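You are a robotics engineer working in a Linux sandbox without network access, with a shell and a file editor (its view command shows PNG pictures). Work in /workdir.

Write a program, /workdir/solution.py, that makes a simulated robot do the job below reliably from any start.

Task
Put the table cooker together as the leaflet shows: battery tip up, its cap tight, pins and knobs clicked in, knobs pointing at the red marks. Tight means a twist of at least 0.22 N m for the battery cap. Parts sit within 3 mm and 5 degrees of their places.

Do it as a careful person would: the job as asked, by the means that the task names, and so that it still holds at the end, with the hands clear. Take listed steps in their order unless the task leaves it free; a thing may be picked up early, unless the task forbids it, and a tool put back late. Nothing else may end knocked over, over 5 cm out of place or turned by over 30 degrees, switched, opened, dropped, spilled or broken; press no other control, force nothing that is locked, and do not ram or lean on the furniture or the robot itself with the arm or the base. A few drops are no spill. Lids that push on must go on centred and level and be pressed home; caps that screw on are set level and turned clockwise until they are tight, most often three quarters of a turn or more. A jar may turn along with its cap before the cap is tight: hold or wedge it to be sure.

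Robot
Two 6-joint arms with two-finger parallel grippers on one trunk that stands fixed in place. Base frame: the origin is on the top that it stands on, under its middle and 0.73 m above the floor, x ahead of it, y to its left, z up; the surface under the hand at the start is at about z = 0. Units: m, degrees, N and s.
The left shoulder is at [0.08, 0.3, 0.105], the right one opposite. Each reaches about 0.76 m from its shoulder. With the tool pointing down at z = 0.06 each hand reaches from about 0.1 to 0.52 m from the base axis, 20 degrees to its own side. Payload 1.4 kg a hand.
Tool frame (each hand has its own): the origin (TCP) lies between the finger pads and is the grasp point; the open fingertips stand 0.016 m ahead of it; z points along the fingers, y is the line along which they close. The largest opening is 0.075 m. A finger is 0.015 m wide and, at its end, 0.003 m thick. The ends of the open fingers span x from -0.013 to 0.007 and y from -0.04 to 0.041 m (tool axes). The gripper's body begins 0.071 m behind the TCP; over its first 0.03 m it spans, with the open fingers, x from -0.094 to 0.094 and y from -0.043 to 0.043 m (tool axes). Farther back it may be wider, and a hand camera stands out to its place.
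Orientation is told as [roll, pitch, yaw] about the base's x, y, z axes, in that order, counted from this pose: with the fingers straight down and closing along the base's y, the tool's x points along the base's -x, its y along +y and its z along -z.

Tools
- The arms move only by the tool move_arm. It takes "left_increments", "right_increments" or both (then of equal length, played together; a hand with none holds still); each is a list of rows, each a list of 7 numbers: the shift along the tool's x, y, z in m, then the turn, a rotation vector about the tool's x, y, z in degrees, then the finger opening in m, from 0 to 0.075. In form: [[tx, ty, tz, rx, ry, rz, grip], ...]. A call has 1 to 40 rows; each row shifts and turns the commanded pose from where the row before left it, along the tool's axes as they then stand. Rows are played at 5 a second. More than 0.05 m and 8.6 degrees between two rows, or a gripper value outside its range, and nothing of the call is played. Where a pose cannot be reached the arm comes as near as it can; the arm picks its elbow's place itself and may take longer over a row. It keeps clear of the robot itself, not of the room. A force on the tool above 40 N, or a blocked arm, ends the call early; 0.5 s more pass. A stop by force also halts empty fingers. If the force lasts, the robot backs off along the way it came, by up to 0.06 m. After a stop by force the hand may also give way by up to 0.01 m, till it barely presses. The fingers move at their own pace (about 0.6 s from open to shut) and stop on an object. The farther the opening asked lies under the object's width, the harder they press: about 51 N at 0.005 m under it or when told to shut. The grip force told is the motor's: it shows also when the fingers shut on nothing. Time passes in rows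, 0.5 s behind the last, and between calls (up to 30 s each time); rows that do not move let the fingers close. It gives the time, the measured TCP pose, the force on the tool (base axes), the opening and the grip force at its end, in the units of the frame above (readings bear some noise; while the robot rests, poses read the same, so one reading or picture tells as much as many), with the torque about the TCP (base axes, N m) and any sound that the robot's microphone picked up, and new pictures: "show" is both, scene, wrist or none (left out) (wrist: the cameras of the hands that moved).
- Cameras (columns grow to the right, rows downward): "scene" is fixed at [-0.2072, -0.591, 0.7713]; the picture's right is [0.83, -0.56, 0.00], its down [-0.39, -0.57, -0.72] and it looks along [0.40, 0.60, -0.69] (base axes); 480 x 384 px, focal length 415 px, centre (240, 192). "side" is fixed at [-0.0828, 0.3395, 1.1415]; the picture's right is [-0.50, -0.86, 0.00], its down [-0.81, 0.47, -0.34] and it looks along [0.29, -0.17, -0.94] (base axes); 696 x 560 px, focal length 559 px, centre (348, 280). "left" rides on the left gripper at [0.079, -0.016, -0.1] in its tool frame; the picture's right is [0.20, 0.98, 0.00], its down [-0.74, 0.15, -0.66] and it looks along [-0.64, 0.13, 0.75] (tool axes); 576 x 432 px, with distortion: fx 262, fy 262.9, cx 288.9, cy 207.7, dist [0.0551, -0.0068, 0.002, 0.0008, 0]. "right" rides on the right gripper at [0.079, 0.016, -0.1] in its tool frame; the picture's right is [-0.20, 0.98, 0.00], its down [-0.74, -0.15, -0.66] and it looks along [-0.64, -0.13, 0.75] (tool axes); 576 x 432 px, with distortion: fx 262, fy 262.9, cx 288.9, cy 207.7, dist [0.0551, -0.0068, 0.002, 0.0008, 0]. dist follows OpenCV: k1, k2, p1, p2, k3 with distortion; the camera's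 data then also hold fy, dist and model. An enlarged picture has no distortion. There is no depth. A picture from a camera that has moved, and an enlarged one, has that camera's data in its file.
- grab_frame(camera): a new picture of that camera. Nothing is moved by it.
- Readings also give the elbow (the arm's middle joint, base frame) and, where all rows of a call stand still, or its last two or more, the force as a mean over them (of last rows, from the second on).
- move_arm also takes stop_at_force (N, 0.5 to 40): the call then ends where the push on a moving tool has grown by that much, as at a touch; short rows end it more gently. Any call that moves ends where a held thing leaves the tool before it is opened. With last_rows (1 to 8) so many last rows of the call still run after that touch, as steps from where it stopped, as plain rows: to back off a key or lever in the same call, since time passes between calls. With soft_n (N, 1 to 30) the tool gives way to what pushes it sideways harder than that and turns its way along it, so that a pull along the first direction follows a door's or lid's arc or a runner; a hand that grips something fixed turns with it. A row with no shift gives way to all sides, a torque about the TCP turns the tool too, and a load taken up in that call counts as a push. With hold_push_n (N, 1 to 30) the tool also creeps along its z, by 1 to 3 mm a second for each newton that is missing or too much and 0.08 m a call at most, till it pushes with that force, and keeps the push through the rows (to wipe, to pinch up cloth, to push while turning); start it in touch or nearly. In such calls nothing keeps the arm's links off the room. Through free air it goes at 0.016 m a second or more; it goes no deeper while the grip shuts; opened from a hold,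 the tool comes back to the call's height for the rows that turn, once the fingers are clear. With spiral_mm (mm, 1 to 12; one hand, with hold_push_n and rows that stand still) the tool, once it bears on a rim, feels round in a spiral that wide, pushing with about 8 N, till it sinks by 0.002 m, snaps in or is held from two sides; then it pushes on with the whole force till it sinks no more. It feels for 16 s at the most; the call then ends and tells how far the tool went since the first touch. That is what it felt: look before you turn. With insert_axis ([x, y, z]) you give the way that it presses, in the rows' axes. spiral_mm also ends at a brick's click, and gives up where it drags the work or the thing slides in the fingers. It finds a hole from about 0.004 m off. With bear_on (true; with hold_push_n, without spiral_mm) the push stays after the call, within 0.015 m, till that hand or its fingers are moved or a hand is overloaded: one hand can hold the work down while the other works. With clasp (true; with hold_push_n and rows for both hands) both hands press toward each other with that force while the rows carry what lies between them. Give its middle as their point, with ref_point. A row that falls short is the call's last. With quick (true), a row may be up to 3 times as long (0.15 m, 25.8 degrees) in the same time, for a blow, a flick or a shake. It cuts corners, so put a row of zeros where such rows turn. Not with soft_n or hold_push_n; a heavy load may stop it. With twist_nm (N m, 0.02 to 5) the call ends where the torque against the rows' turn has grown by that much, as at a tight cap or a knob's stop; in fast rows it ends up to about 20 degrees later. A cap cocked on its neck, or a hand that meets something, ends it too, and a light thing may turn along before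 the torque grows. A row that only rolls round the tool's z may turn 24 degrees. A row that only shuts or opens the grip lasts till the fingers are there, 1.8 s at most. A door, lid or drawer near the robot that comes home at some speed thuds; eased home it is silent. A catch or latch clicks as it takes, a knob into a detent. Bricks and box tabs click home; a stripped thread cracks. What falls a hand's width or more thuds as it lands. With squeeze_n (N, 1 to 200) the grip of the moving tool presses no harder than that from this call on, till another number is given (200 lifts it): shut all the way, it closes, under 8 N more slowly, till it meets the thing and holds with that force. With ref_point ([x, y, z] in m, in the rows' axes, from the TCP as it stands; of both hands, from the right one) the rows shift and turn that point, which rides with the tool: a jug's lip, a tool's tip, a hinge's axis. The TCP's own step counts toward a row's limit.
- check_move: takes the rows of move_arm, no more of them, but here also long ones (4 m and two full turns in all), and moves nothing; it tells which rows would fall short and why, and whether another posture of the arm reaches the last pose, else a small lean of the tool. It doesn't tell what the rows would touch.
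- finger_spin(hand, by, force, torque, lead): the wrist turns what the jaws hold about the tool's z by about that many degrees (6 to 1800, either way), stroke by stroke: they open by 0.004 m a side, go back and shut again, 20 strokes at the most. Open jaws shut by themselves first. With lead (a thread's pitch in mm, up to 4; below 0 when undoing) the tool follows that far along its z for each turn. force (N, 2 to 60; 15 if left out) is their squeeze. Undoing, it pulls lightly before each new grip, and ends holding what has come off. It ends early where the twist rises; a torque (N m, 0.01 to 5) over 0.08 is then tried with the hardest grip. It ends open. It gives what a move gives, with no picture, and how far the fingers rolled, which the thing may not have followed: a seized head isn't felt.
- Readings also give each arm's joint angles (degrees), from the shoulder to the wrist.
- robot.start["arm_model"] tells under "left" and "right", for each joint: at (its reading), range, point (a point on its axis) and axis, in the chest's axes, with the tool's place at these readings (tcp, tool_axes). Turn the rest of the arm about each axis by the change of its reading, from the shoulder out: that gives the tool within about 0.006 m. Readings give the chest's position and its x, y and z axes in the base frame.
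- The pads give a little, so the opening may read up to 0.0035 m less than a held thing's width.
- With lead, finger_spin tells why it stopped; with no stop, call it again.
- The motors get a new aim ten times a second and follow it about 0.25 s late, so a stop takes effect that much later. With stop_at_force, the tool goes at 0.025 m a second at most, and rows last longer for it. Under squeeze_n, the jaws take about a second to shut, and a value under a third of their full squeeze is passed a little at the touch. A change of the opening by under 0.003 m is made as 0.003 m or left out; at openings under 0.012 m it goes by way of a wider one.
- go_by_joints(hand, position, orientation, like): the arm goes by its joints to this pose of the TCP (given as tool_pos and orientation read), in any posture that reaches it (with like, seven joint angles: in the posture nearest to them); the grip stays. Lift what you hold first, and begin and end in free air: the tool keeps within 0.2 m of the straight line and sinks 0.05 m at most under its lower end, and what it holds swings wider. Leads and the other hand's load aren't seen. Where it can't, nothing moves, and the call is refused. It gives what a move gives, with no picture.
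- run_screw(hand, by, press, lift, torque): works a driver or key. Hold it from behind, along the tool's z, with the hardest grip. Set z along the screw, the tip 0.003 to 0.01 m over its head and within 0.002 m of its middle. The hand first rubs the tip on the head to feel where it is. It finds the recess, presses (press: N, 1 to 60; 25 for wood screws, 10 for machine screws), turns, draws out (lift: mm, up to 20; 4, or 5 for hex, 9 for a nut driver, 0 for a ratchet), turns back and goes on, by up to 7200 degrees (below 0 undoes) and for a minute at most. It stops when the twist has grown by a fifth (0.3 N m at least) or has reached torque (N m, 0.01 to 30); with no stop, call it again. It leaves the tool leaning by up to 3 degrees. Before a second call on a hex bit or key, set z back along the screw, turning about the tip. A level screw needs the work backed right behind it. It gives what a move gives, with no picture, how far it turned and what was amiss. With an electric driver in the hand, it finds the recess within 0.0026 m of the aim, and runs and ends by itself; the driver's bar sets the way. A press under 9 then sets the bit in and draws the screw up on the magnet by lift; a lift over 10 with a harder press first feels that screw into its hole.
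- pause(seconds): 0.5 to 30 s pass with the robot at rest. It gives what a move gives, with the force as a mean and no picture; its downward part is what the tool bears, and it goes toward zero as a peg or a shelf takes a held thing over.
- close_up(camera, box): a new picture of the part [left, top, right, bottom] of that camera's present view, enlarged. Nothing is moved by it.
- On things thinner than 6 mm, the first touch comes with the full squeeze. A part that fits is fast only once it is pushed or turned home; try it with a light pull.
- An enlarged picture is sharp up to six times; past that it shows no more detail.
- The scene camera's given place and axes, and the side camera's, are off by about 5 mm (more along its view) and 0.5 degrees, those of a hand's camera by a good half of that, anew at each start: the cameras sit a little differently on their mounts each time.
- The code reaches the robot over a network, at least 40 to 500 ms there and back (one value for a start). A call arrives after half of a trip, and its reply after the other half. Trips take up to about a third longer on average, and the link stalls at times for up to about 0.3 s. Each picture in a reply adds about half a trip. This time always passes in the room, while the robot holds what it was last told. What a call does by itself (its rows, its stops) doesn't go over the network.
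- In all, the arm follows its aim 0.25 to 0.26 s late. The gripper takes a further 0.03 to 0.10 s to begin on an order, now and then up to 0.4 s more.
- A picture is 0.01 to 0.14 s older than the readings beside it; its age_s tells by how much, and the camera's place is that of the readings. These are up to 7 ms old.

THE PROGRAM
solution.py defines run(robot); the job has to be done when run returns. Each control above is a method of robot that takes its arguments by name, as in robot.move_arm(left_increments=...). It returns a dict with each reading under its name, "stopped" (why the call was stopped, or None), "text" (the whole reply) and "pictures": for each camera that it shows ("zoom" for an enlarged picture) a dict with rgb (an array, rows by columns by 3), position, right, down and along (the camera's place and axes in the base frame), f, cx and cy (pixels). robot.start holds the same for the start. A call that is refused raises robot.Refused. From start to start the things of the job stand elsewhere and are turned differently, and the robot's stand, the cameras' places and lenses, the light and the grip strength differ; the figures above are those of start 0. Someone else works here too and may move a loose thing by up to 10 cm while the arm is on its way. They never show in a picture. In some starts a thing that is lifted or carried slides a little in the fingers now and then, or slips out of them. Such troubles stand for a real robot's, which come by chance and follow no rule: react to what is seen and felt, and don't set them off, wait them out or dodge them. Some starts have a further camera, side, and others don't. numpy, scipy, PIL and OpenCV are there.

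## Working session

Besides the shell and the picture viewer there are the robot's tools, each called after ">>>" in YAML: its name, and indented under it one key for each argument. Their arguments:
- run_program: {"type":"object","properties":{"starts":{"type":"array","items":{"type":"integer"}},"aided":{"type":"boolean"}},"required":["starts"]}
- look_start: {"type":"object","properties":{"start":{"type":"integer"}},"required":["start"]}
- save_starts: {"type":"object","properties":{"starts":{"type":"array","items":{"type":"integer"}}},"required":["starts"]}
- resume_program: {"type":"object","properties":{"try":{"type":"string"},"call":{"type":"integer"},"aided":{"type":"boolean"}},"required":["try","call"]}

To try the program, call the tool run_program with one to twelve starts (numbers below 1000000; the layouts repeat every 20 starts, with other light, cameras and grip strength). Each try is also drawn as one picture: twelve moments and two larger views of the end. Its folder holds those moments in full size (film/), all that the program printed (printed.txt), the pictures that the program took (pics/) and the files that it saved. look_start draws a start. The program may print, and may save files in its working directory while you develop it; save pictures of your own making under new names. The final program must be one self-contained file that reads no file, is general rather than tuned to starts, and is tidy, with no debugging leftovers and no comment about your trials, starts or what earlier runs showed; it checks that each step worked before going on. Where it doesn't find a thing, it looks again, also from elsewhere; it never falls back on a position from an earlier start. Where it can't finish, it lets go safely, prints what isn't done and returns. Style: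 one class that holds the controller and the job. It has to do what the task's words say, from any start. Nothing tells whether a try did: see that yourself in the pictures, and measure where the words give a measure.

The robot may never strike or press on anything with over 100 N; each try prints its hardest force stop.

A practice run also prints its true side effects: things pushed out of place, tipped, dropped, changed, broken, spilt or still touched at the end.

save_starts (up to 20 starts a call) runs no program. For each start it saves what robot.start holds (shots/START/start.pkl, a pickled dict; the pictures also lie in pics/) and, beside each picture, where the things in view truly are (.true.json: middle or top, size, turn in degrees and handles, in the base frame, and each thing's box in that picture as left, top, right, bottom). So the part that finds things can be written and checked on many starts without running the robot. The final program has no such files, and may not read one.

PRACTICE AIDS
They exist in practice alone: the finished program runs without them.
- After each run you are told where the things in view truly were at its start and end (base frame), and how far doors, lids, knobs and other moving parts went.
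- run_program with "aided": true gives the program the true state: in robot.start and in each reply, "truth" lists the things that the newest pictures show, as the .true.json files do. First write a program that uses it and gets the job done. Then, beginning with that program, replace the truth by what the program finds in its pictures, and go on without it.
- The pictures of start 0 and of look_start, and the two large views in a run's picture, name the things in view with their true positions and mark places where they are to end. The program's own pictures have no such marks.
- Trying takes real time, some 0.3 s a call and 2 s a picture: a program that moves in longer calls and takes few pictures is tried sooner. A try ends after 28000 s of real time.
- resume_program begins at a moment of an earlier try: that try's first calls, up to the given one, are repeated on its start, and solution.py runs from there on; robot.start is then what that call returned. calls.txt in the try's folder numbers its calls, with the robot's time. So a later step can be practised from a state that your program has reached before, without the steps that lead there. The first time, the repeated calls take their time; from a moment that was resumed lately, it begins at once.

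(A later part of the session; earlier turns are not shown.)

```bash
cd /workdir/dev; cat src/3_shapes.py
```

```text
# ---------------------------------------------------------------- the things

TOP = 56
COPPER_SOCKET, WHITE_SOCKET = (-26, 26), (-26, -26)
NECK, TIMER, GAS = (66.1, -137), (-4, -137), (-62, -137)
LEDGES = [(-76, -96), (-35, -105), (30, -105), (76, -92), (-33, -155), (30, -153), (-77, 70), (77, 70)]


def cooker_shape():
    """Origin on the table under the burner, x toward the gas inlet."""
    solids = [block(slab((-100, 100), (-177, 93), (8, TOP), 14, 1.5), 'light'),
              turned(tube(0, 46, TOP, TOP + 5, 1.55), 'light'),
              turned(tube(0, 6.9, TOP + 5, TOP + 30.8, 1.2), 'brass'),
              turned(tube(17.1, 19.45, TOP, TOP + 9.2, .45), 'dark', NECK)]
    for at, colour in ((COPPER_SOCKET, 'copper'), (WHITE_SOCKET, 'light')):
        solids.append(turned(tube(3.05, 6.95, TOP + 5, TOP + 15, .8, .85), colour, at))
    for x, y in (TIMER, GAS):
        solids += [turned(tube(0, 11, TOP, TOP + 4, 1), 'light', (x, y)),
                   turned(tube(0, 3.9, TOP + 4, TOP + 21.9, .8), 'brass', (x, y)),
                   patch([(x + 23.1, y), (x + 29.1, y - 4.8), (x + 29.1, y + 4.8)], TOP, 'red')]
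    return solids


def guard_shape():
    solids = [turned(tube(66.4, 70.5, 0, 22), 'dark')]
    for T in turn(2, np.arange(4) * np.pi / 2):
        slot = apply(T, box((53.6, 64.2), (-3.3, 3.3), (0, 0)))
        solids += [block(apply(T, box((50, 66.9), (-7.5, 7.5), (0, 22))), 'dark'),
                   patch(slot[:, :2], 22, 'dark')]
    return solids


def rest_shape():
    """Origin under the tenon, x along the arm."""
    side = plate([(-7.7, 15.2), (10.7, 15.2), (10.5, 42.5), (30.2, 48.9), (30.2, 56), (-4.4, 56), (-9.4, 51)], 3, .8)
    leg, arm = [block(np.vstack(side[i]), 'dark') for i in ([0, 1, 2, 5, 6], [2, 3, 4, 5])]
    return joined(leg, arm) + [block(box((-5, 5), (-3, 3), (0, 15.3)), 'dark')]


def knob_shape(colour):
    """x along the white stripe."""
    return [turned(tube(0, 16, 0, 11.7, .9), colour), turned(tube(0, 15.2, 11.7, 13.7, .5, 0, .5), colour),
            block(box((-14.8, 14.8), (-4.5, 4.5), (11.6, 26.7), 1.45), colour),
            patch(list(product((2.9, 13.65), (-1.4, 1.4))), 26.7, 'light')]


def pin_shape(colour, tip, length):
    return [turned([(0, 0), (2.2, 0), (3, .8), (3, 9), (0, 9)], None),
            turned(tube(0, 5.5, 9, 29.2, .8, 0, .8), colour), turned(tube(0, tip, 29.2, length), None)]


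SHAPES = {
    'cooker': cooker_shape(),
    'rack': [block(slab((-154.7, 79.2), (-47.3, 16.5), (0, 18.7), 5.5, .85), 'brown')],
    'drip pan': [turned([(47.15, 0), (73.1, 0), (73.1, 9.6), (79.5, 18), (78.2, 18), (72.4, 9.6),
                         (72.4, 1.3), (47.15, 1.3)], 'light')],
    'copper pin': pin_shape('copper', 2.4, 36.8),
    'white pin': pin_shape('light', 1, 34.8),
    'burner head': [turned([(7.45, 0), (27, 0), (28, 1), (28, 15), (27, 16), (20, 16), (20, 19.3),
                            (19.3, 20), (17.7, 20), (17, 19.3), (17, 16), (8.45, 16), (7.45, 15)], 'light')],
    'flame ring': [turned(tube(20.3, 28.8, 0, 12, .85, .85, .9), 'brass')],
    'crown': [turned(tube(7.45, 13, 0, 22, .8, .8, .8), 'brass')],
    'ring cover': [turned([(18.5, 5), (28, 5), (29.5, 6.5), (29.5, 10.5), (28, 12), (18.5, 12), (17, 10.5), (17, 6.5)], 'dark'),
                   turned(tube(17, 19.5, 0, 5), 'dark')],
    'crown cover': [turned(tube(0, 14.5, 6, 14, 1.5, 0, 1.5), 'dark'), turned(tube(0, 6.75, 0, 6), 'dark')],
    'wind guard': guard_shape(),
    'pot rest': rest_shape(),
    'battery': [turned(tube(0, 16.65, 0, 42), 'blue'), turned(tube(0, 16.65, 42, 59, .5), 'brass'),
                turned(tube(0, 4.5, 59, 62), None)],
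    'cap': [turned(tube(0, 23.05, 0, 18, .9), 'dark')],
    'collar': [turned(tube(11.55, 22, 0, 8, 1.8), 'light', smooth=(2, 3))],
    'black knob': knob_shape('dark'),
    'red knob': knob_shape('red'),
}
RACK_PITCH = 38 * MM
RACK_SLOTS = shift((np.arange(4) - 1.5) * RACK_PITCH, 0, 4 * MM) @ turn(2, -np.pi / 2)
FULL_RACK = SHAPES['rack'] + [solid for T in RACK_SLOTS for solid in moved(SHAPES['pot rest'], T)]

# The leaflet's steps: each part with its seat on the cooker (x, y, z in mm, and its turn in degrees).
STEPS = [('drip pan', 0, 0, TOP, 0), ('copper pin', *COPPER_SOCKET, 62, 0), ('white pin', *WHITE_SOCKET, 62, 0),
         ('burner head', 0, 0, 61, 0), ('flame ring', 0, 0, 77, 0), ('crown', 0, 0, 77, 0),
         ('ring cover', 0, 0, 84, 0), ('crown cover', 0, 0, 93, 0), ('wind guard', 0, 0, 57.3, 45),
         *[('pot rest', -61.2 * np.cos(a * DEG), -61.2 * np.sin(a * DEG), 64, a) for a in (45, 135, -135, -45)],
         ('battery', *NECK, 13.5, 0), ('cap', *NECK, 64, 0), ('collar', *TIMER, TOP, 0), ('collar', *GAS, TOP, 0),
         ('black knob', *GAS, 64.5, 0), ('red knob', *TIMER, 64.5, 0)]
PINS, KNOBS = ('copper pin', 'white pin'), ('black knob', 'red knob')
LOOSE = ('drip pan', 'wind guard', 'pot rest')
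TURN_STEP = {'wind guard': 90, 'pot rest': 360, 'black knob': 360, 'red knob': 360}


def symmetries(kind, T):
    """The poses that leave a part as it is at T."""
    step = TURN_STEP.get(kind, 10)
    return T @ turn(2, np.arange(0, 360, step) * DEG)


def unturned(kind, T, like):
    """The pose T of a round part, turned about its own axis as little as may be from another pose."""
    return T if kind in TURN_STEP else pose((swing(like[:3, 2], T[:3, 2]) @ like)[:3, :3], T[:3, 3])


def apart(kind, A, B, length, angle):
    """Whether two poses of a part differ by more than a length or an angle."""
    middle = pose(p=middle_of(kind))
    error = offset(A @ middle, unturned(kind, B, A) @ middle)
    return norm(error[:3]) > length or norm(error[3:]) > angle


def overlap(first, second):
    """Whether two things cannot both be where they are said to be; a pin may lie in a part of another colour."""
    kinds = {first.kind, second.kind}
    if kinds & set(PINS) and kinds <= set(LOOKS) and LOOKS[first.kind][0] != LOOKS[second.kind][0]:
        return False
    depths = [distance(SHAPES[a.kind], apply(inv(a.T) @ b.T, middle_of(b.kind)[None]))[0]
              for a, b in ((first, second), (second, first))]
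    return min(depths) < -MM or first.kind == second.kind and norm((first.T - second.T)[:3, 3]) < .02


def lying_poses(kind):
    """The ways in which a loose part lies on the table."""
    if kind in PINS:
        heading, slope = np.array(list(product(range(0, 360, 20), (0, 22, -22)))).T * DEG
        return (shift(z=5.5 * MM + abs(slope) * .012) @ turn(2, heading) @ turn(1, np.pi / 2 + slope)
                @ pose(p=-middle_of(kind)))
    return turn(2, np.arange(0, 360 if kind in KNOBS else 90 if kind == 'wind guard' else 1, 15) * DEG)


def look_alikes(kind, T):
    """A pose, and the one end for end if the part looks much the same that way."""
    middle = pose(p=middle_of(kind))
    if kind in KNOBS or kind in PINS and T[2, 2] < .7:
        return [T, T @ middle @ turn(2 if kind in KNOBS else 0, np.pi) @ inv(middle)]
    return [T]


def middle_of(kind):
    return np.mean(bounds(SHAPES[kind]), 0)


def laid_down(kind, T):
    """A measured pose, set right by the table or the cooker's top if the part lies on it."""
    low = apply(T, SKINS[kind][:, :3])[:, 2].min()
    level = 0 if low < 8 * MM else TOP * MM
    if low > level + 8 * MM or abs(low - level) > 3 * MM and level or kind not in PINS and T[2, 2] < np.cos(5 * DEG):
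        return T
    if kind not in PINS:
        return upright(T, level)
    middle, heading, slope = apply(T, middle_of(kind)), np.arctan2(T[1, 2], T[0, 2]), -np.arcsin(T[2, 2])
    if abs(slope) < 8 * DEG:
        middle[2], slope = level + 5.5 * MM, 0
    return pose(p=middle) @ turn(2, heading) @ turn(1, np.pi / 2 + slope) @ pose(p=-middle_of(kind))


# The main colour and the width of each kind of loose part.
LOOKS = {kind: (SHAPES[kind][1 if kind in PINS else 0].colour, np.ptp(bounds(SHAPES[kind]), axis=0)[0])
         for kind, *_ in STEPS if kind != 'pot rest'}

# For each kind: at what heights over its seat it starts to engage and counts as in (mm), and its first push home (N).
FITS = {'drip pan': (15, 4.5, 0), 'copper pin': (9, 10.5, 23), 'white pin': (9, 10.5, 23), 'burner head': (26, 4, 0),
        'flame ring': (4, 2.5, 0), 'crown': (10, 4, 0), 'ring cover': (5, 3, 0), 'crown cover': (6, 3, 0),
        'wind guard': (17, 4.5, 0), 'pot rest': (15.5, 5, 0), 'battery': (51, 8, 0), 'cap': (2, 3.5, 0),
        'collar': (5, 2.5, 0), 'black knob': (13.5, 9, 28), 'red knob': (13.5, 9, 28)}
CAP_TWIST, CAP_TURNS, CAP_PITCH = .3, 4, 2 * MM

# For each round kind: the height of the finger tips on it, and its width there (mm).
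ROUND_GRIPS = {'burner head': (5, 56), 'flame ring': (2.5, 57.6), 'crown': (14.5, 26), 'ring cover': (6.3, 59),
               'crown cover': (7, 29), 'battery': (51, 33), 'cap': (5, 46), 'collar': (1.3, 44),
               'black knob': (2.5, 32), 'red knob': (2.5, 32)}


def pinch(frame, tilt, width, cost=0., lead=1., gap=9):
    """A grasp that closes along a frame's y with the finger tips at its origin, tilted camera side down."""
    corner = lead * 3.5 * np.clip(tilt / 30, -1, 1)
    rise = bool(lead) * (6.3 - abs(corner)) * np.sin(abs(tilt) * DEG)
    T = frame @ shift(z=rise * MM) @ DOWN @ turn(1, -tilt * DEG) @ shift((.7 - corner) * MM, 0, -16 * MM)
    return Record(T=T, width=width * MM, opening=min((width + 2 * gap) * MM, OPEN), cost=cost,
                  release=max(width + 7, 12.1) * MM)


def grasps_of(kind):
    """The ways to hold a part, as tool poses in its frame."""
    tilts, flips = (0, 10, -10, 20, -20, 30, -30, 38, 44, 50), turn(2, np.array([0, np.pi]))
    if kind in ROUND_GRIPS:
        (tips, width), best = ROUND_GRIPS[kind], 15 if kind == 'battery' else 0
        return [pinch(R @ shift(z=tips * MM), tilt, width, ((tilt - best) / 25) ** 2) for tilt in tilts
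                for R in turn(2, np.arange(0, 360 if kind in KNOBS else 1, 15) * DEG)]
    if kind == 'drip pan':
        flare = shift(0, 74 * MM, 10.8 * MM) @ turn(0, -27 * DEG)
        return [pinch(flare @ R, tilt, 2.5, (tilt / 20) ** 2, gap=7) for tilt in (0, 12, -12) for R in flips]
    if kind == 'wind guard':
        return [pinch(turn(2, a * DEG) @ shift(0, 68.4 * MM, 15.5 * MM) @ R, tilt, 4.3, (tilt / 25) ** 2, gap=3.9)
                for tilt in tilts for a in (25, 45, 65) for R in flips]
    if kind == 'pot rest':
        return [pinch(shift(2 * MM, 0, 32 * MM) @ R, tilt, 6, (tilt / 40) ** 2, gap=7)
                for tilt in range(-40, 51, 10) for R in flips]
    across = [pinch(shift(np.sign(tilt) * (depth - 6.3 * abs(np.cos(tilt * DEG))) * MM, 0,
                          (19 - 4.5 * np.cos(tilt * DEG)) * MM), tilt, 11, cost, lead=0, gap=gap)
              for depth, gap, cost, sizes in ((4.3, 5, 0, (35, 40, 45, 50, 60, 70, 80, 90, 100, 110, 120, 135)),
                                              (2.5, 3.5, 6, (55, 70, 90, 110)))
              for size in sizes for tilt in (size, -size)]
    length = 2 * middle_of(kind)[2] / MM
    ends = shift(z=length / 2 * MM) @ turn(0, np.pi / 2) @ flips
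    return across + [pinch(T @ shift(x * MM, 0, -3.5 * MM), 0, length, 2, gap=6) for x in (-2.5, 2.5) for T in ends]


GRASPS = {kind: grasps_of(kind) for kind in FITS}

# A finger's section at three heights: z, back x, front x, inner face (back, front), thickness.
FINGER = np.array([(16, -7, 5.6, 0, 0, 2.54), (-10.85, -28.3, 6, .4, -.3, 7.1),
                   (-55.5, -72.2, 5.7, 3.9, 2.5, 25.9)])
PALM = block(box((-95, 8), (-45, 45), (-100, -62)))


def finger_shapes(opening):
    """The two fingers in the tool frame."""
    levels = np.array([[(front, b, z), (front, thick, z), (back, a, z), (back, thick * (1 if z > 0 else .8), z)]
                       for z, back, front, a, b, thick in FINGER]) + Y * opening / 2 / MM
    solids = [block(np.vstack(levels[k:k + 2]) * [1, sign, 1], creases=False) for sign in (1, -1) for k in (0, 1)]
    for s in solids:
        heights = s.edges[:, :2, 2]
        keep_edges(s, (np.ptp(heights, axis=1) > MM) | (heights[:, 0] > 0))
    return solids


def beads(start, end, radius):
    """A row of balls (x, y, z, radius), given in mm."""
    count = int(norm(np.subtract(end, start)) / max(.8 * radius, 3)) + 2
    return np.c_[np.linspace(start, end, count), np.full(count, radius)] * MM


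def finger_balls():
    rows = []
    for z in (14.8, 12, 9, 5.5, 2, -2, -7, -13, -20, -28, -37, -47, -57):
        _, back, front, _, inner, outer = [np.interp(-z, -FINGER[:, 0], column) for column in FINGER.T]
        r = (outer - inner) / 2
        rows.append(beads((back + r, inner + r, z), (front - r, inner + r, z), r))
    return np.vstack(rows)


FINGER_BALLS = finger_balls()
LINK_BALLS = [beads((0, 0, -70), (15, 0, 5), 48),
              beads((70, 0, 0), (264, 0, 0), 44),
              np.vstack([beads((0, 0, 0), (40, 0, 50), 42), beads((70, 0, 42), (252, 0, 0), 38)]),
              np.vstack([beads((0, 0, 50), (0, 0, 0), 38), beads((40, 0, 0), (78, 0, 0), 38)]),
              np.vstack([beads((-44, 0, -170), (-44, 0, -115), 36), beads((-10, 0, -150), (75, 0, -125), 16),
                         beads((86, -14, -108), (86, 14, -108), 22)]
                        + [beads((-80, y, -82), (-8, y, -82), 23) for y in (-27, 0, 27)])]


def hand_balls(opening):
    finger = FINGER_BALLS + [0, opening / 2, 0, 0]
    return np.vstack([finger, finger * [1, -1, 1, 1], LINK_BALLS[-1]])


def skin(solids, step=5 * MM):
    """Balls of no size along the edges of a shape."""
    points = np.vstack([outline(solids, eye, step)[0] for eye in (Z + .01 * X, .01 * X - Z)])
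    points = points[np.unique((points / step).round(), axis=0, return_index=True)[1]]
    return np.c_[points, np.zeros(len(points))]


SKINS = {kind: skin(solids) for kind, solids in SHAPES.items()}


def place_balls(T, balls):
    centres = apply(T, balls[:, :3])
    return np.concatenate([centres, np.broadcast_to(balls[:, 3:], centres.shape[:-1] + (1,))], -1)


# What the robot keeps apart by itself: turret, upper arm and forearm on one side, the hand on the other.
INNER_BALLS = [np.array([(14, 33, -108, 46), (14, -33, -108, 46), (23, 0, 0, 42), (3, 0, -32, 42)]) * MM,
               beads((16, 0, 13), (220, 0, 13), 52), LINK_BALLS[2][:-2] - [0, 0, 0, 4 * MM]]
OUTER_BALLS = np.array([(x, sign * y, z, r) for sign in (1, -1) for x, y, z, r in (
    (82, 17, -114, 18), (-2, 52, -60, 13), (-77, 52, -65, 14), (-40, 10, -63, 54), (3, 47, -24, 4),
    (-12, 39, -149, 24), (-44, 0, -160, 36))]) * MM


def own_gap(frames):
    """For the link frames of postures, the least gap between the hand and the arm's inner links."""
    outer = place_balls(frames[-1], OUTER_BALLS)
    inner = np.concatenate([place_balls(T, balls) for T, balls in zip(frames, INNER_BALLS)], 1)
    gaps = norm(outer[:, :, None, :3] - inner[:, None, :, :3], axis=3) - outer[..., 3:] - inner[:, None, :, 3]
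    return gaps.min((1, 2))
```

```bash
cd /workdir/dev; cat src/4_vision.py src/5_colour.py
```

```text
# ---------------------------------------------------------------- pictures

def told_pose(picture):
    u, _, v = np.linalg.svd(np.c_[picture['right'], picture['down'], picture['along']])
    return pose(u @ v, picture['position'])


def make_view(picture, T, wood=None):
    """A picture with its lens and the camera's pose T."""
    tones = np.log(picture['rgb'].astype(np.float32) + 20)
    return Record(rgb=picture['rgb'], tones=tones, T=T, size=np.array(tones.shape[1::-1]),
                  f=np.array([picture['f'], picture.get('fy') or picture['f']]),
                  centre=np.array([picture['cx'], picture['cy']]), dist=picture.get('dist'),
                  blurred={}, wood=wood, labels=None)


def project(view, points):
    """Pixels of points in the camera's frame."""
    depth = np.maximum(points[..., 2], .4 * norm(points[..., :2], axis=-1) + 1e-6)
    x, y = points[..., 0] / depth, points[..., 1] / depth
    if view.dist is not None:
        k1, k2, p1, p2, k3 = view.dist
        r = x * x + y * y
        gain = 1 + np.minimum(r, 3) * (k1 + np.minimum(r, 3) * (k2 + np.minimum(r, 3) * k3))
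        x, y = x * gain + 2 * p1 * x * y + p2 * (r + 2 * x * x), y * gain + p1 * (r + 2 * y * y) + 2 * p2 * x * y
    return view.centre + view.f * np.stack([x, y], -1)


def unproject(view, pixels):
    """Rays through pixels, in the camera's frame."""
    rays = np.ones(np.shape(pixels)[:-1] + (3,))
    rays[..., :2] = (pixels - view.centre) / view.f
    for _ in range(6):
        rays[..., :2] += .9 * (pixels - project(view, rays)) / view.f
    return rays


def inside(view, pixels, border=0):
    return ((pixels > border) & (pixels < view.size - border)).all(-1)


def sample(image, pixels):
    grid = np.atleast_3d(pixels).reshape(-1, pixels.shape[-2], 2).astype(np.float32) - .5
    values = cv2.remap(image, grid[..., 0], grid[..., 1], cv2.INTER_LINEAR, borderMode=cv2.BORDER_REPLICATE)
    return values.reshape(pixels.shape[:-1] + image.shape[2:])


def on_level(view, pixels, z):
    """Where the rays through pixels meet the level z."""
    rays = unproject(view, pixels) @ view.T[:3, :3].T
    return view.T[:3, 3] + rays * (z - view.T[2, 3]) / np.minimum(rays[..., 2:], -1e-3)


def smoothed(view, sigma):
    if sigma not in view.blurred:
        view.blurred[sigma] = cv2.GaussianBlur(view.tones, (0, 0), sigma)
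    return view.blurred[sigma]


def model_edges(view, solids, T, scenery, spacing, border=4):
    """Pixels, normals, edge numbers and pose derivatives of the edges that show of solids at T."""
    eye, to_camera = apply(inv(T), view.T[:3, 3]), inv(view.T) @ T
    step = spacing * max(box_distance(*bounds(solids), eye), .08) / view.f[0]
    P, tangents, numbers = outline(solids, eye, step)
    keep = inside(view, project(view, apply(to_camera, P)), border)
    keep[keep] = in_sight([(solids, T), *scenery], apply(T, P[keep]), view.T[:3, 3])
    P, tangents, seen = P[keep], tangents[keep], apply(to_camera, P[keep])
    pixels = project(view, seen)
    G = np.stack([project(view, seen + 1e-5 * axis) - pixels for axis in to_camera[:3, :3].T], -1) / 1e-5
    normals = np.einsum('nij,nj->ni', G, tangents)[:, ::-1] * [-1, 1]
    normals /= norm(normals, axis=1)[:, None] + 1e-9
    g = np.einsum('ni,nij->nj', normals, G)
    return Record(pixels=pixels, normals=normals, numbers=numbers[keep], J=np.c_[g, np.cross(P, g)], points=P)


def picture_edges(view, edges, width):
    """Offsets and strengths of the four likeliest picture edges along each model normal."""
    steps = np.arange(-int(3 * width) - 5, int(3 * width) + 6)
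    lines = edges.pixels[:, None] + steps[:, None] * edges.normals[:, None]
    aside = edges.normals[:, None, ::-1] * [1, -1]
    tones = sum(sample(smoothed(view, .7 if width < 3 else 1.2), lines + a * aside) for a in (-1.5, 0, 1.5))
    slope = norm(tones[:, 2:] - tones[:, :-2], axis=2) / 6
    a, b, c = slope[:, :-2], slope[:, 1:-1], slope[:, 2:]
    peak = (b > a) & (b >= c)
    offsets = steps[2:-2] + np.where(peak, .5 * (a - c) / np.minimum(a - 2 * b + c, -1e-9), 0)
    strengths = peak * b * b / (b * b + .025 ** 2)
    best = np.argsort(-strengths * np.exp(-.12 * (offsets / width) ** 2), 1)[:, :4]
    return np.take_along_axis(offsets, best, 1), np.take_along_axis(strengths, best, 1)


def rival_edges(edges, spacing):
    """Offsets along each normal of other model edges that run alongside."""
    near = cKDTree(edges.pixels).query(edges.pixels, min(16, len(edges.pixels)))[1]
    D, n = edges.pixels[near] - edges.pixels[:, None], edges.normals[:, None]
    alongside = ((edges.numbers[near] != edges.numbers[:, None]) & (abs((edges.normals[near] * n).sum(2)) > .9)
                 & (abs(D[..., 0] * n[..., 1] - D[..., 1] * n[..., 0]) < .6 * spacing))
    offsets = np.where(alongside, (D * n).sum(2), 1e3)
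    return np.take_along_axis(offsets, np.argsort(abs(offsets), 1)[:, :3], 1)


def fit(view, solids, T, prior, doubt, scenery=(), widths=(8, 5, 3, 2, 1.3, 1), spacing=6):
    """Move solids from T onto the picture's edges, given a prior pose and its covariance."""
    weight = inv(doubt)
    for width in widths:
        edges = model_edges(view, solids, T, scenery, spacing)
        if len(edges.pixels) < 12:
            return Record(T=T, score=0, doubt=doubt)
        offsets, strengths = picture_edges(view, edges, width)
        rivals, J, step, pull = rival_edges(edges, spacing), edges.J, np.zeros(6), weight @ offset(prior, T)
        for _ in range(8):
            misses = offsets - (J @ step)[:, None]
            own = np.exp(-.5 * (misses / width) ** 2)
            others = np.exp(-.5 * ((misses[..., None] - rivals[:, None]) / width) ** 2).sum(2)
            votes = strengths * own / (own + others + .3)
            total = votes.sum(1) + 1e-12
            weighted = J.T * np.minimum(total, .8) / (2 * width * width)
            step = np.linalg.solve(weighted @ J + weight, weighted @ ((votes * offsets).sum(1) / total) - pull)
        T = nudge(T, step)
    return Record(T=T, score=(strengths * own).max(1).mean(), doubt=inv(weighted @ J + weight))


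def slide(view, solids, T, reach, scenery=(), cell=3, count=1):
    """The best (score, pose) pairs among sideways shifts of up to reach pixels."""
    edges = model_edges(view, solids, T, scenery, 2 * cell, -reach // 2)
    if len(edges.pixels) < 12:
        return []
    small = cv2.resize(smoothed(view, .6 * cell), None, fx=1 / cell, fy=1 / cell, interpolation=cv2.INTER_AREA)
    gx, gy = cv2.Sobel(small, -1, 1, 0) / 8, cv2.Sobel(small, -1, 0, 1) / 8
    xx, yy, xy = (gx * gx).sum(2), (gy * gy).sum(2), (gx * gy).sum(2)
    r = int(reach / cell) + 1
    fields = [np.pad(g / (xx + yy + .02 ** 2), 2 * r + 2) for g in (xx - yy, 2 * xy, .3 * (xx + yy))]
    scores = np.zeros((2 * r + 1, 2 * r + 1), np.float32)
    for (u, v), (a, b) in zip((edges.pixels / cell).astype(int) + r + 2, edges.normals):
        window = np.s_[v:v + 2 * r + 1, u:u + 2 * r + 1]
        scores += fields[0][window] * (a * a - b * b) + fields[1][window] * (2 * a * b) + fields[2][window]
    peaks = np.argwhere(scores == cv2.dilate(scores, np.ones((5, 5))))
    middle, found = edges.pixels.mean(0), []
    for v, u in sorted(peaks, key=lambda i: -scores[tuple(i)])[:count]:
        rays = unproject(view, np.array([middle, middle + cell * np.array([u - r, v - r])]))
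        moved = view.T @ swing(*rays) @ inv(view.T) @ T
        found.append((scores[v, u] / len(edges.pixels), moved))
    return found


COLOURS = ('wood', 'light', 'dark', 'brass', 'copper', 'red', 'blue', 'brown')


def shades(view):
    """Brightness, redness and blueness of each pixel."""
    tones = np.log(cv2.GaussianBlur(view.rgb.astype(np.float32), (0, 0), 1) + 4)
    return np.stack([tones.mean(2), tones[..., 0] - tones[..., 1], tones[..., 2] - tones[..., 1]], -1)


def wood_shade(views):
    """The shade of the table top as one camera shows it."""
    S = np.vstack([shades(view)[::4, ::4].reshape(-1, 3) for view in views])
    return np.median(S[(S[:, 0] > 3.8) & (abs(S[:, 1] - .3) < .18) & (abs(S[:, 2] + .5) < .28)], 0)


def colours(view):
    """For each pixel its index in COLOURS, judged against the table top."""
    if view.labels is None:
        bright, red, blue = np.moveaxis(shades(view) - view.wood, -1, 0)
        warm = red + .55 * blue
        wood = ((abs(blue) < .12) & (abs(warm) < .06) & (bright > -.8)).astype(np.float32)
        window = (int(.35 * view.f[0]) | 1,) * 2
        bright = bright - cv2.blur(bright * wood, window) / (cv2.blur(wood, window) + .003)
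        view.labels = np.select(
            [(warm > .3) & (blue > -.6 * warm + .2), (warm > .15) & (red > .22), (blue < -.3) & (warm < -.1),
             blue > .6, (bright < -.35) & (blue > .14), blue > .16, warm > .055],
            [5, 4, 3, 6, 2, 1, 7]).astype(np.uint8)
    return view.labels


def colour_at(view, pixels):
    u, v = np.moveaxis(np.clip(pixels, 0, view.size - 1).astype(int), -1, 0)
    return colours(view)[v, u]


def corners(solids, T):
    return apply(T, list(product(*zip(*bounds(solids)))))


def likeness(view, solids, T, scenery=()):
    """How well the picture's colours match solids at T, from 0 to 1."""
    frame = project(view, apply(inv(view.T), corners(solids, T)))
    low, high = np.maximum(frame.min(0) - 3, 0), np.minimum(frame.max(0) + 3, view.size)
    if (high - low).min() < 4:
        return 0
    pixels = np.stack(np.meshgrid(*np.linspace(low, high, 44).T), -1).reshape(-1, 2)
    eye, ends = view.T[:3, 3], apply(view.T, 2 * unproject(view, pixels))
    hits = [cast(S, apply(inv(U), eye), (ends - eye) @ U[:3, :3]) for S, U in [(solids, T), *scenery]]
    depths, which = np.array([t for t, _ in hits]), hits[0][1]
    wanted = np.array([COLOURS.index(s.colour) if s.colour else -1 for s in solids] + [-1])[which]
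    own, bare = (wanted >= 0) & (depths.argmin(0) == 0), depths.min(0) == 1
    if own.sum() < 20:
        return 0
    found = colour_at(view, pixels)
    spill = (found[bare] == np.bincount(wanted[own]).argmax()).sum()
    return (found == wanted)[own].sum() / (own.sum() + spill)


def blobs(view, mask):
    """Middle, least and greatest width of each patch of the mask that has wood around it."""
    mask = cv2.morphologyEx(mask.astype(np.uint8), cv2.MORPH_OPEN, np.ones((2, 2)))
    found = []
    for contour in cv2.findContours(cv2.dilate(mask, np.ones((3, 3))), cv2.RETR_CCOMP, cv2.CHAIN_APPROX_NONE)[0]:
        pixels = contour[:, 0] + .5
        if -cv2.contourArea(contour, True) < 35:
            continue
        outward = pixels - pixels.mean(0)
        around = pixels + 4 * outward / (norm(outward, axis=1)[:, None] + 1e-9)
        bare = ((colour_at(view, around) == 0) & inside(view, around)).mean()
        (x, y), sides, _ = cv2.minAreaRect((on_level(view, pixels, 8 * MM)[:, :2] / MM).astype(np.float32))
        centre, sides = np.array([x, y, 8]) * MM, np.sort(sides) * MM
        away = norm(centre - view.T[:3, 3])
        if bare > .2 and away < min(.6, 1.7 * view.T[2, 3]):
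            found.append(Record(centre=centre, width=sides[0] - 1.5 * away / view.f[0], length=sides[1], bare=bare))
    return found


def grid(xs, ys, step, z=0):
    x, y = np.meshgrid(np.arange(*xs, step), np.arange(*ys, step), indexing='ij')
    return np.stack([x, y, np.full_like(x, z)], -1)


def spot_large(view, solids, count=4):
    """Likely poses of a big flat-topped thing, from its top's outline and colour."""
    step, top = 4 * MM, solids[0]
    pixels = project(view, apply(inv(view.T), cells := grid((-.1, .75), (-.3, .85), step, top.high[2])))
    shown = inside(view, pixels, 2).astype(np.float32)
    tones = cv2.GaussianBlur(sample(smoothed(view, .7), pixels), (0, 0), 1.2)
    gx, gy = cv2.Sobel(tones, -1, 0, 1) / 8, cv2.Sobel(tones, -1, 1, 0) / 8
    xx, yy, xy = (gx * gx).sum(2), (gy * gy).sum(2), (gx * gy).sum(2)
    fields = [shown * g / (xx + yy + .02 ** 2) for g in (xx - yy, 2 * xy)]
    fields.append(shown * (colour_at(view, pixels) == COLOURS.index(top.colour)))
    middle = (top.low + top.high) / 2 * [1, 1, 0]
    points, tangents, _ = outline(solids, middle + 9 * Z + MM * X, step / 2)
    fill = grid(*np.c_[top.low, top.high][:2], step).reshape(-1, 3)
    r, found = int(norm(top.high - middle) / step) + 3, []
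    for R in turn(2, np.arange(-180, 180, 4) * DEG):
        a, b = apply(R, tangents)[:, :2].T
        scores = 0
        for field, where, value in zip(fields, (points, points, fill), (b * b - a * a, -2 * a * b, .5)):
            kernel = np.zeros((2 * r + 1,) * 2, np.float32)
            np.add.at(kernel, tuple((apply(R, where - middle)[:, :2] / step + r + .5).astype(int).T),
                      value / len(where))
            scores = scores + cv2.filter2D(field, -1, kernel, borderType=cv2.BORDER_CONSTANT)
        best = np.unravel_index(scores.argmax(), scores.shape)
        found.append((scores[best], shift(*cells[best][:2]) @ R @ pose(p=-middle)))
    chosen = []
    for _, T in sorted(found, key=lambda f: -f[0]):
        if all(norm(offset(U, T) * [30, 30, 30, 0, 0, 4]) > 1 for U in chosen):
            chosen.append(T)
    return chosen[:count]


def ball_gap(balls, others):
    """Distance of each ball from the nearest of the others."""
    gap = box_distance((others[:, :3] - others[:, 3:]).min(0), (others[:, :3] + others[:, 3:]).max(0), balls[:, :3])
    near = gap < .08
    gap[near] = (norm(balls[near, None, :3] - others[:, :3], axis=2) - others[:, 3]).min(1)
    return gap - balls[:, 3]


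def clear_of_balls(balls, points, eye):
    """Which points no ball hides from the eye."""
    rays, centres = points - eye, balls[:, :3] - eye
    length, along = (rays * rays).sum(1)[:, None], rays @ centres.T
    t = np.clip(along / length, 0, 1)
    return ((centres * centres).sum(1) - 2 * t * along + t * t * length > balls[:, 3] ** 2).all(1)
```

```bash
cd /workdir/dev; cat src/6_class.py
```

```text
# ---------------------------------------------------------------- the room

CELLS = grid((-.14, .86), (-.6, .92), 5 * MM)
POLE = np.vstack([beads((0, 0, 10), (0, 0, 60), 58), beads((-25, 0, 100), (-160, 0, 640), 34)])
BASE_PLATES = [block(box((22, 98), (y - 103, y + 103), (0, 8)), 'dark') for y in (300, -300)]
PARK = np.radians([15, -30, 95, 80, 0, 0])
DETOUR = 2.5
RECOGNISED = .52
JOINT_WEIGHT = np.array([1, 1, 1, .6, .5, .4])


WALLS = [block(box((0, 2e3), (-3e3, 1e3), (0, 2e3))), block(box((-2e3, 1e3), (0, 2e3), (0, 2e3)))]
TABLE_DEPTH, LEAFLET_WIDTH = .8, .42


def leaflet_shape(foot, ys):
    """A leaflet and its stand, from the x of its foot and the y of its sides."""
    return block([(foot / MM + x, y / MM, z) for y in ys for x, z in ((0, 0), (149, 257), (160, 257), (170, 0))])


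def find_corner(blue, seen):
    """The corner between the front and the left wall, from where the table's hue ends."""
    steps = [(np.roll(blue, -1, k) - np.roll(blue, 1, k)) * np.roll(seen, -1, k) * np.roll(seen, 1, k) for k in (0, 1)]
    places, found = np.arange(.55, .9, MM), []
    for R in turn(2, np.arange(-6, 6, .25) * DEG):
        along = np.moveaxis(CELLS @ R[:3, :3], -1, 0)
        lines = [cv2.GaussianBlur(np.histogram(a, places, weights=np.tanh(step / .08))[0], (1, 0), 1, sigmaY=3).ravel()
                 for a, step in zip(along, steps)]
        found.append((np.max(lines, 1), R @ shift(*places[np.argmax(lines, 1)])))
    strengths, corner = max(found, key=lambda f: f[0].sum())
    return corner if strengths.min() > 3 else None


def find_leaflets(paper, corner, cooker):
    """The leaflet behind the cooker, and whatever hides the front wall's foot at the table's far end."""
    cells, width = grid((-.3, -.05), (-1.4, 0), 5 * MM), round(LEAFLET_WIDTH / (5 * MM))
    paper = on_chart(paper, apply(corner, cells.reshape(-1, 3))).reshape(cells.shape[:2]).astype(np.float32)
    kernel = np.zeros((11, width + 12), np.float32)
    kernel[:3, 6:-6], kernel[3:, 6:-6], kernel[3:, :6], kernel[3:, -6:] = -1, 3 / 8, -3 / 8, -3 / 8
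    match = cv2.filter2D(paper - .5, -1, kernel, anchor=(6, 3), borderType=cv2.BORDER_CONSTANT)
    behind = abs(cells[..., 1] + LEAFLET_WIDTH / 2 - (inv(corner) @ cooker)[1, 3]) < .15
    row, column = np.unravel_index((match * behind).argmax(), match.shape)
    foot, side = cells[row, column, :2] - 2.5 * MM
    far = cells[0, np.argmax(np.cumsum(paper[min(row + 2, len(paper) - 1):, :column + 1].mean(0) - .75)), 1]
    return [leaflet_shape(foot, (side, side + LEAFLET_WIDTH)), leaflet_shape(foot, (-2, far))]


def on_chart(values, points):
    """The values of the cells under the points."""
    index = ((points - CELLS[0, 0])[:, :2] / (5 * MM)).round().astype(int)
    return values[tuple(np.clip(index, 0, np.array(values.shape) - 1).T)]


def without(things, others):
    return [thing for thing in things if not any(thing is other for other in others)]


def read_joints(reply, side):
    R = Rotation.from_euler('xyz', reply[side + '_orientation'], degrees=True).as_matrix()
    return inverse(SHOULDER[side], pose(R, reply[side + '_tool_pos']) @ DOWN)[0]


def interpolate(start, end, stride, angle):
    """Postures from start to end, so close that hand and wrist move by stride and turn by angle."""
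    *_, wrist, tool = links(np.eye(4), np.linspace(start, end, 9))
    steps = offset(tool[:-1], tool[1:])
    count = 8 * max(norm(steps[:, :3], axis=1).max() / stride, norm(steps[:, 3:], axis=1).max() / angle,
                    norm(np.diff(wrist[:, :3, 3], axis=0), axis=1).max() / stride)
    return np.linspace(start, end, int(count) + 2)


class CookerJob:
    """The controller of both arms and the job that it does."""

    def __init__(self, robot):
        self.robot, self.reply = robot, robot.start
        self.random = np.random.default_rng(1)
        self.arms = [self.new_arm(side) for side in SHOULDER]
        self.left, self.right = self.arms
        self.cooker, self.rack = [Record(name=kind, kind=kind, T=None, seen=[], done=True) for kind in ('cooker', 'rack')]
        self.parts = [Record(name=kind, kind=kind, seat=shift(x * MM, y * MM, z * MM) @ turn(2, angle * DEG), T=None,
                             last=None, merit=0, done=False, setbacks=np.zeros((2, len(GRASPS[kind]), 1)))
                      for kind, x, y, z, angle in STEPS]
        self.wide_views, self.examined, self.snapped, self.cap_turns, self.cap_tight = [], [], False, 0, False
        self.room = Record(T=shift(.6, .54), solids=WALLS + [leaflet_shape(-.21, (-2, 0))], screens=[])
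        self.chart, self.clutter, self.headroom, self.daring = np.zeros(CELLS.shape), None, .115, 0

    def new_arm(self, side):
        reading, picture = read_joints(self.reply, side), self.reply['pictures'][side]
        mount = inv(forward(SHOULDER[side], reading)) @ told_pose(picture)
        return Record(side=side, home=reading, reading=reading, aim=reading, zero=np.zeros(6), sag=np.zeros(6), grip=OPEN,
                      told_root=SHOULDER[side], root=SHOULDER[side], told_mount=mount, mount=mount,
                      lens=make_view(picture, mount), wood=None,
                      park=PARK * [1 if side == 'left' else -1, 1, 1, 1, 1, 1],
                      part=None, hold=None, anchor=None, grasp=None, barred=[], cooker_sights=[], finger_sights=[])

    # ------------------------------------------------------------ readings and pictures

    def call(self, control, **arguments):
        try:
            reply = getattr(self.robot, control)(**arguments)
        except self.robot.Refused as refusal:
            raise RuntimeError(f'{control} was refused: {refusal}') from None
        if 'left_tool_pos' in reply:
            self.reply = reply
            for arm in self.arms:
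                arm.reading = read_joints(reply, arm.side)
        self.snapped |= any(sound in str(reply.get('heard')) for sound in ('snap', 'click'))
        return reply

    def joints(self, arm):
        return arm.reading + arm.zero

    def tool(self, arm):
        return forward(arm.root, self.joints(arm))

    def opening(self, arm):
        return self.reply[arm.side + '_opening']

    def other(self, arm):
        return self.right if arm is self.left else self.left

    def picture(self, arm, points=None):
        """A view from the hand's camera, enlarged round the points if there are any."""
        if points is None:
            picture = self.call('grab_frame', camera=arm.side)['pictures'][arm.side]
        else:
            size = arm.lens.size
            pixels = np.clip(project(arm.lens, apply(inv(self.tool(arm) @ arm.mount), points)), 0, size)
            half = size * np.clip((np.ptp(pixels, axis=0) / size).max() / 2, 1 / 12, .5)
            middle = np.clip((pixels.min(0) + pixels.max(0)) / 2, half, size - half)
            frame = np.r_[middle - half, middle + half].round().astype(int).tolist()
            picture = self.call('close_up', camera=arm.side, box=frame)['pictures']['zoom']
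        arm.reading = inverse(arm.told_root, told_pose(picture) @ inv(arm.told_mount))[0]
        view = make_view(picture, self.tool(arm) @ arm.mount, arm.wood)
        view.arm, view.reading = arm, arm.reading
        return view

    # ------------------------------------------------------------ what is in the way

    def things(self, skip=()):
        """All that is known to stand on the table or to sit on the cooker."""
        placed = [thing for thing in (self.cooker, self.rack, *self.parts) if thing.T is not None]
        return without(placed, [*skip, *(arm.part for arm in self.arms)])

    def scenery(self, arm, skip=()):
        """Solids and poses of the things, the hand and what it holds."""
        tool = self.tool(arm)
        found = [(SHAPES[thing.kind], thing.T) for thing in self.things(skip)]
        found.append((finger_shapes(self.opening(arm)) + [PALM], tool))
        if arm.part and without([arm.part], skip):
            found.append((SHAPES[arm.part.kind], tool @ arm.hold))
        return found

    def arm_balls(self, arm, q=None):
        frames = links(arm.root, self.joints(arm) if q is None else q)
        return np.concatenate([place_balls(T, balls) for T, balls in zip(frames, LINK_BALLS)], -2)

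    def robot_balls(self, arm):
        """The pole and the other arm."""
        other = self.other(arm)
        fingers = place_balls(self.tool(other), np.array([[-.015, 0, -.02, .06]]))
        return np.vstack([POLE, np.vstack([self.arm_balls(other), fingers]) + [0, 0, 0, .02]])

    def gaps(self, arm, q, opening, load=None, skip=()):
        """For postures and each ball of links, fingers, hand and load: its gap to anything, and its height."""
        frames = links(arm.root, q)
        hand = hand_balls(opening) if load is None else np.vstack([hand_balls(opening), load])
        balls = np.concatenate([place_balls(T, B) for T, B in zip(frames, LINK_BALLS[:-1] + [hand])][:0:-1], 1)
        flat = balls.reshape(-1, 4)
        gap = np.minimum(self.room_at(flat[:, :3], skip) - flat[:, 3], ball_gap(flat, self.robot_balls(arm)))
        gap = gap.reshape(len(q), -1)
        gap[:, -1] = np.minimum(gap[:, -1], own_gap(frames))
        for barred in arm.barred:
            gap[:, -1] = np.minimum(gap[:, -1], .15 * (norm((q - barred) * JOINT_WEIGHT, axis=1) - .2))
        return gap, (balls[..., 2] - balls[..., 3])[:, :-len(LINK_BALLS[1])]

    def clearance(self, arm, q, opening, load=None, skip=()):
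        """For each posture, the least gap to anything and the least height over the table."""
        return [values.min(1) for values in self.gaps(arm, q, opening, load, skip)]

    def room_at(self, points, skip=()):
        """How far points are from the room and from all that stands on the table."""
        gap = np.minimum(distance(self.room.solids, apply(inv(self.room.T), points)), distance(BASE_PLATES, points))
        for thing in self.things(skip):
            span = corners(SHAPES[thing.kind], thing.T)
            away = box_distance(span.min(0), span.max(0), points)
            near = away < np.minimum(gap, .08)
            if near.any():
                away[near] = distance(SHAPES[thing.kind], apply(inv(thing.T), points[near]))
            gap = np.minimum(gap, away)
        if self.clutter is not None:
            gap = np.minimum(gap, np.hypot(on_chart(self.clutter, points), np.maximum(points[:, 2] - .07, 0)))
        return gap

    def load(self, arm):
        return place_balls(arm.hold, SKINS[arm.part.kind]) if arm.part else None

    # ------------------------------------------------------------ moving

    def rows(self, arm, aims):
        """The increments that take the commanded pose through joint postures."""
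        poses = forward(arm.told_root, np.vstack([arm.aim, aims]))
        steps = offset(poses[:-1], poses[1:])
        return np.c_[steps[:, :3], steps[:, 3:] / DEG, np.full(len(steps), arm.grip)].tolist()

    def play(self, arm, aims, **options):
        """Command a row of joint postures; tells whether they all ran."""
        aims = np.clip(aims, JOINT_MIN, JOINT_MAX)
        for first in range(0, len(aims), 40):
            batch = aims[first:first + 40]
            reply = self.call('move_arm', **{arm.side + '_increments': self.rows(arm, batch)}, **options)
            fell_short = 'out of reach' in reply['text']
            arm.aim = arm.reading if reply['stopped'] or fell_short else batch[-1]
            if fell_short:
                self.realign(arm)
            if reply['stopped'] or fell_short and abs(arm.reading - batch[-1]).max() > 5 * DEG:
                return False
        return True

    def in_reach(self, arm, aims):
        """Ask whether the arm would follow postures; the first that it would not is barred from now on."""
        aims = np.array(aims)[np.unique(np.linspace(0, len(aims) - 1, 40).round().astype(int))]
        text = self.call('check_move', **{arm.side + '_increments': self.rows(arm, aims)})['text']
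        short = re.search(r'short: row (\d+)', text)
        if short:
            arm.barred.append(aims[int(short[1]) - 1] + arm.zero)
        return not short

    def realign(self, arm):
        """Give the commanded pose anew as a whole, since increments let it drift."""
        T = forward(arm.told_root, arm.aim)
        angles = Rotation.from_matrix((T @ inv(DOWN))[:3, :3]).as_euler('xyz', degrees=True)
        with suppress(RuntimeError):
            self.call('go_by_joints', hand=arm.side, position=T[:3, 3].tolist(), orientation=angles.tolist(),
                      like=self.reply[arm.side + '_joint angles'])

    def move(self, arm, aims, **options):
        if not self.play(arm, aims, **options):
            raise RuntimeError(f'the {arm.side} arm was held up: {self.reply["stopped"] or "out of reach"}')

    def paced(self, arm, postures):
        """Aims along straight joint paths through true postures, slowing at each."""
        aims = [arm.aim]
        for q in postures:
            end = q - arm.zero + arm.sag
            count = int(1.3 * len(interpolate(aims[-1], end, .04, 7.5 * DEG))) + 1
            pace = np.minimum(np.minimum(np.arange(count) + 1, count - np.arange(count)), max(count / 5, 1))
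            aims += list(aims[-1] + (end - aims[-1]) * (np.cumsum(pace) / pace.sum())[:, None])
        return aims[1:]

    def route(self, arm, goal):
        """Postures on a free way to the goal, the shortest through a lazily checked road map; None if there is none."""
        start, opening, load = self.joints(arm), max(self.opening(arm), arm.grip), self.load(arm)
        ends = np.array([start, goal])
        end_gaps, end_heights = self.clearance(arm, ends, opening, load)
        end_points = forward(arm.root, ends)[:, :3, 3]

        def free(q):
            gap, height = self.clearance(arm, q, opening, load)
            away = norm((forward(arm.root, q)[:, None, :3, 3] - end_points)[..., :2], axis=2)
            return ((gap > np.minimum((end_gaps - 2 * MM - .2 * abs(end_gaps) + .2 * away).min(1), .018))
                    & (height > np.minimum((end_heights - 2 * MM + .6 * away).min(1), self.headroom)))

        nodes, checked = ends, {}
        for scatter in (0, .2, .35, .6, .9, .9):
            if scatter:
                mix = self.random.choice([0, 1, .3, .5, .7], (70, 1))
                fresh = start + mix * (goal - start) + scatter * self.random.normal(size=(70, 6))
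                fresh[:, 1:4] += (PARK - fresh)[:, 1:4] * self.random.uniform(0, scatter, (70, 1))
                fresh = np.clip(fresh, JOINT_MIN + 3 * DEG, JOINT_MAX - 3 * DEG)
                nodes = np.vstack([nodes, fresh[self.well_posed(arm, fresh) & free(fresh)]])
            lengths = norm((nodes[:, None] - nodes) * JOINT_WEIGHT, axis=2) + .15
            for _ in range(120):
                for edge in [edge for edge, ok in checked.items() if not ok]:
                    lengths[edge] = lengths[edge[::-1]] = 0
                before, path = dijkstra(lengths, indices=1, return_predecessors=True)[1], [0]
                if before[0] < 0:
                    break
                while path[-1] != 1:
                    path.append(before[path[-1]])
                for edge in zip(path, path[1:]):
                    if edge not in checked:
                        q = interpolate(*nodes[list(edge)], .012, 6 * DEG)
                        checked[edge] = self.well_posed(arm, q).all() and free(q[::4]).all() and free(q).all()
                    if not checked[edge]:
                        break
                else:
                    return nodes[path[1:]]
        return None

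    def lead(self, arm, force):
        """How far the joints must be led for the hand or its load to push straight down."""
        return force * push_lead(arm.root, self.joints(arm), arm.hold[:3, 3] if arm.part else np.zeros(3))

    def aims_for(self, arm, tools, slack, force=0.):
        """Aims through tool poses, each joint led by a multiple of its dead band that slack gives for the postures."""
        q, room = self.postures(arm, tools)
        if room.min() < -3 * DEG:
            raise RuntimeError(f'the {arm.side} arm does not reach that far')
        aims = q - arm.zero + arm.sag + slack(q) * dead_band(q[-1]) + self.lead(arm, force)
        return np.vstack([interpolate(arm.aim, aims[0], .03, 7 * DEG)[1:-1], aims])

    def sweep(self, arm, tools, force=0., **options):
        """Go smoothly through tool poses, with each joint led ahead of its friction; tells whether all rows ran."""
        def ahead(q):
            pace = np.gradient(q, axis=0)
            return np.tanh(4 * pace / (abs(pace).max(0) + .02 * DEG))
        return self.play(arm, self.aims_for(arm, tools, ahead, force), **options)

    def jiggle(self, arm, tools, sizes, force=0.):
        """Go through tool poses with a slight shake that frees the joints."""
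        self.move(arm, self.aims_for(arm, tools, lambda q: shake(sizes), force), quick=True)

    def ease(self, arm, target, speed=.02, rows=11, force=0.):
        """Go straight to a tool pose with a shake that dies away over so many rows."""
        start = forward(arm.root, arm.aim + arm.zero - arm.sag)
        way = offset(start, target)
        count = int(max(norm(way[:3]) / (.2 * speed), norm(way[3:]) / (2 * DEG))) + 1
        tools = nudge(start, way * np.minimum(np.arange(1, count + rows + 2) / count, 1)[:, None])
        self.jiggle(arm, tools, np.r_[np.full(count, 2.5), np.linspace(2.5, 1.1, rows), 0], force)

    def settle(self, arm, target, tolerance, tries=3):
        """Bring the tool, or the part in it, to rest within a tolerance, learning how the joints sag."""
        goal, point = inverse(arm.root, target)[0], arm.hold if arm.part else np.eye(4)
        for _ in range(tries):
            self.ease(arm, target, speed=.04)
            error = offset(self.tool(arm) @ point, target @ point)
            miss = ((target - self.tool(arm)) @ point)[:3, 3]
            arm.sag = np.clip(arm.sag + .6 * (goal - self.joints(arm)), -DEG, DEG)
            if max(norm(miss * [1, 1, .4]), .04 * norm(error[3:])) < tolerance:
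                break
        return error

    def set_grip(self, arm, opening):
        arm.grip = opening
        self.move(arm, [arm.aim])

    def well_posed(self, arm, q):
        """Which postures the arm will really take when it is told their tool poses."""
        again, room = inverse(arm.root, forward(arm.root, q))
        return (room > -4 * DEG) & (abs(again - q).max(-1) < 1e-4)

    def travel(self, arm, goal, rest=2, beyond=()):
        """Go to a posture with the other arm out of the way; tells whether it and the poses beyond are in reach."""
        self.park(self.other(arm))
        self.realign(arm)
        return self.make_way(arm, goal, rest, [inverse(arm.root, T)[0] - arm.zero for T in beyond])

    def make_way(self, arm, goal, rest=0, beyond=()):
        for _ in range(4):
            postures = self.route(arm, goal)
            if postures is None:
                break
            aims = self.paced(arm, postures)
            if self.in_reach(arm, [*aims, *beyond]):
                self.move(arm, aims + aims[-1:] * rest)
                return True
            if norm((arm.barred[-1] - goal) * JOINT_WEIGHT) < .25:
                break
        return False

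    def parked(self, arm):
        return abs(self.joints(arm) - arm.park).max() < 6 * DEG

    def park(self, arm):
        if not (self.parked(arm) or self.make_way(arm, arm.park)):
            raise RuntimeError(f'the {arm.side} arm cannot draw back')

    def postures(self, arm, tools):
        """True joint angles for tool poses, and the room left at the joint limits."""
        q, room = inverse(arm.root, tools)
        return q, np.minimum(room + 3 * DEG, np.minimum(q - arm.zero - JOINT_MIN, JOINT_MAX - q + arm.zero).min(-1))
```

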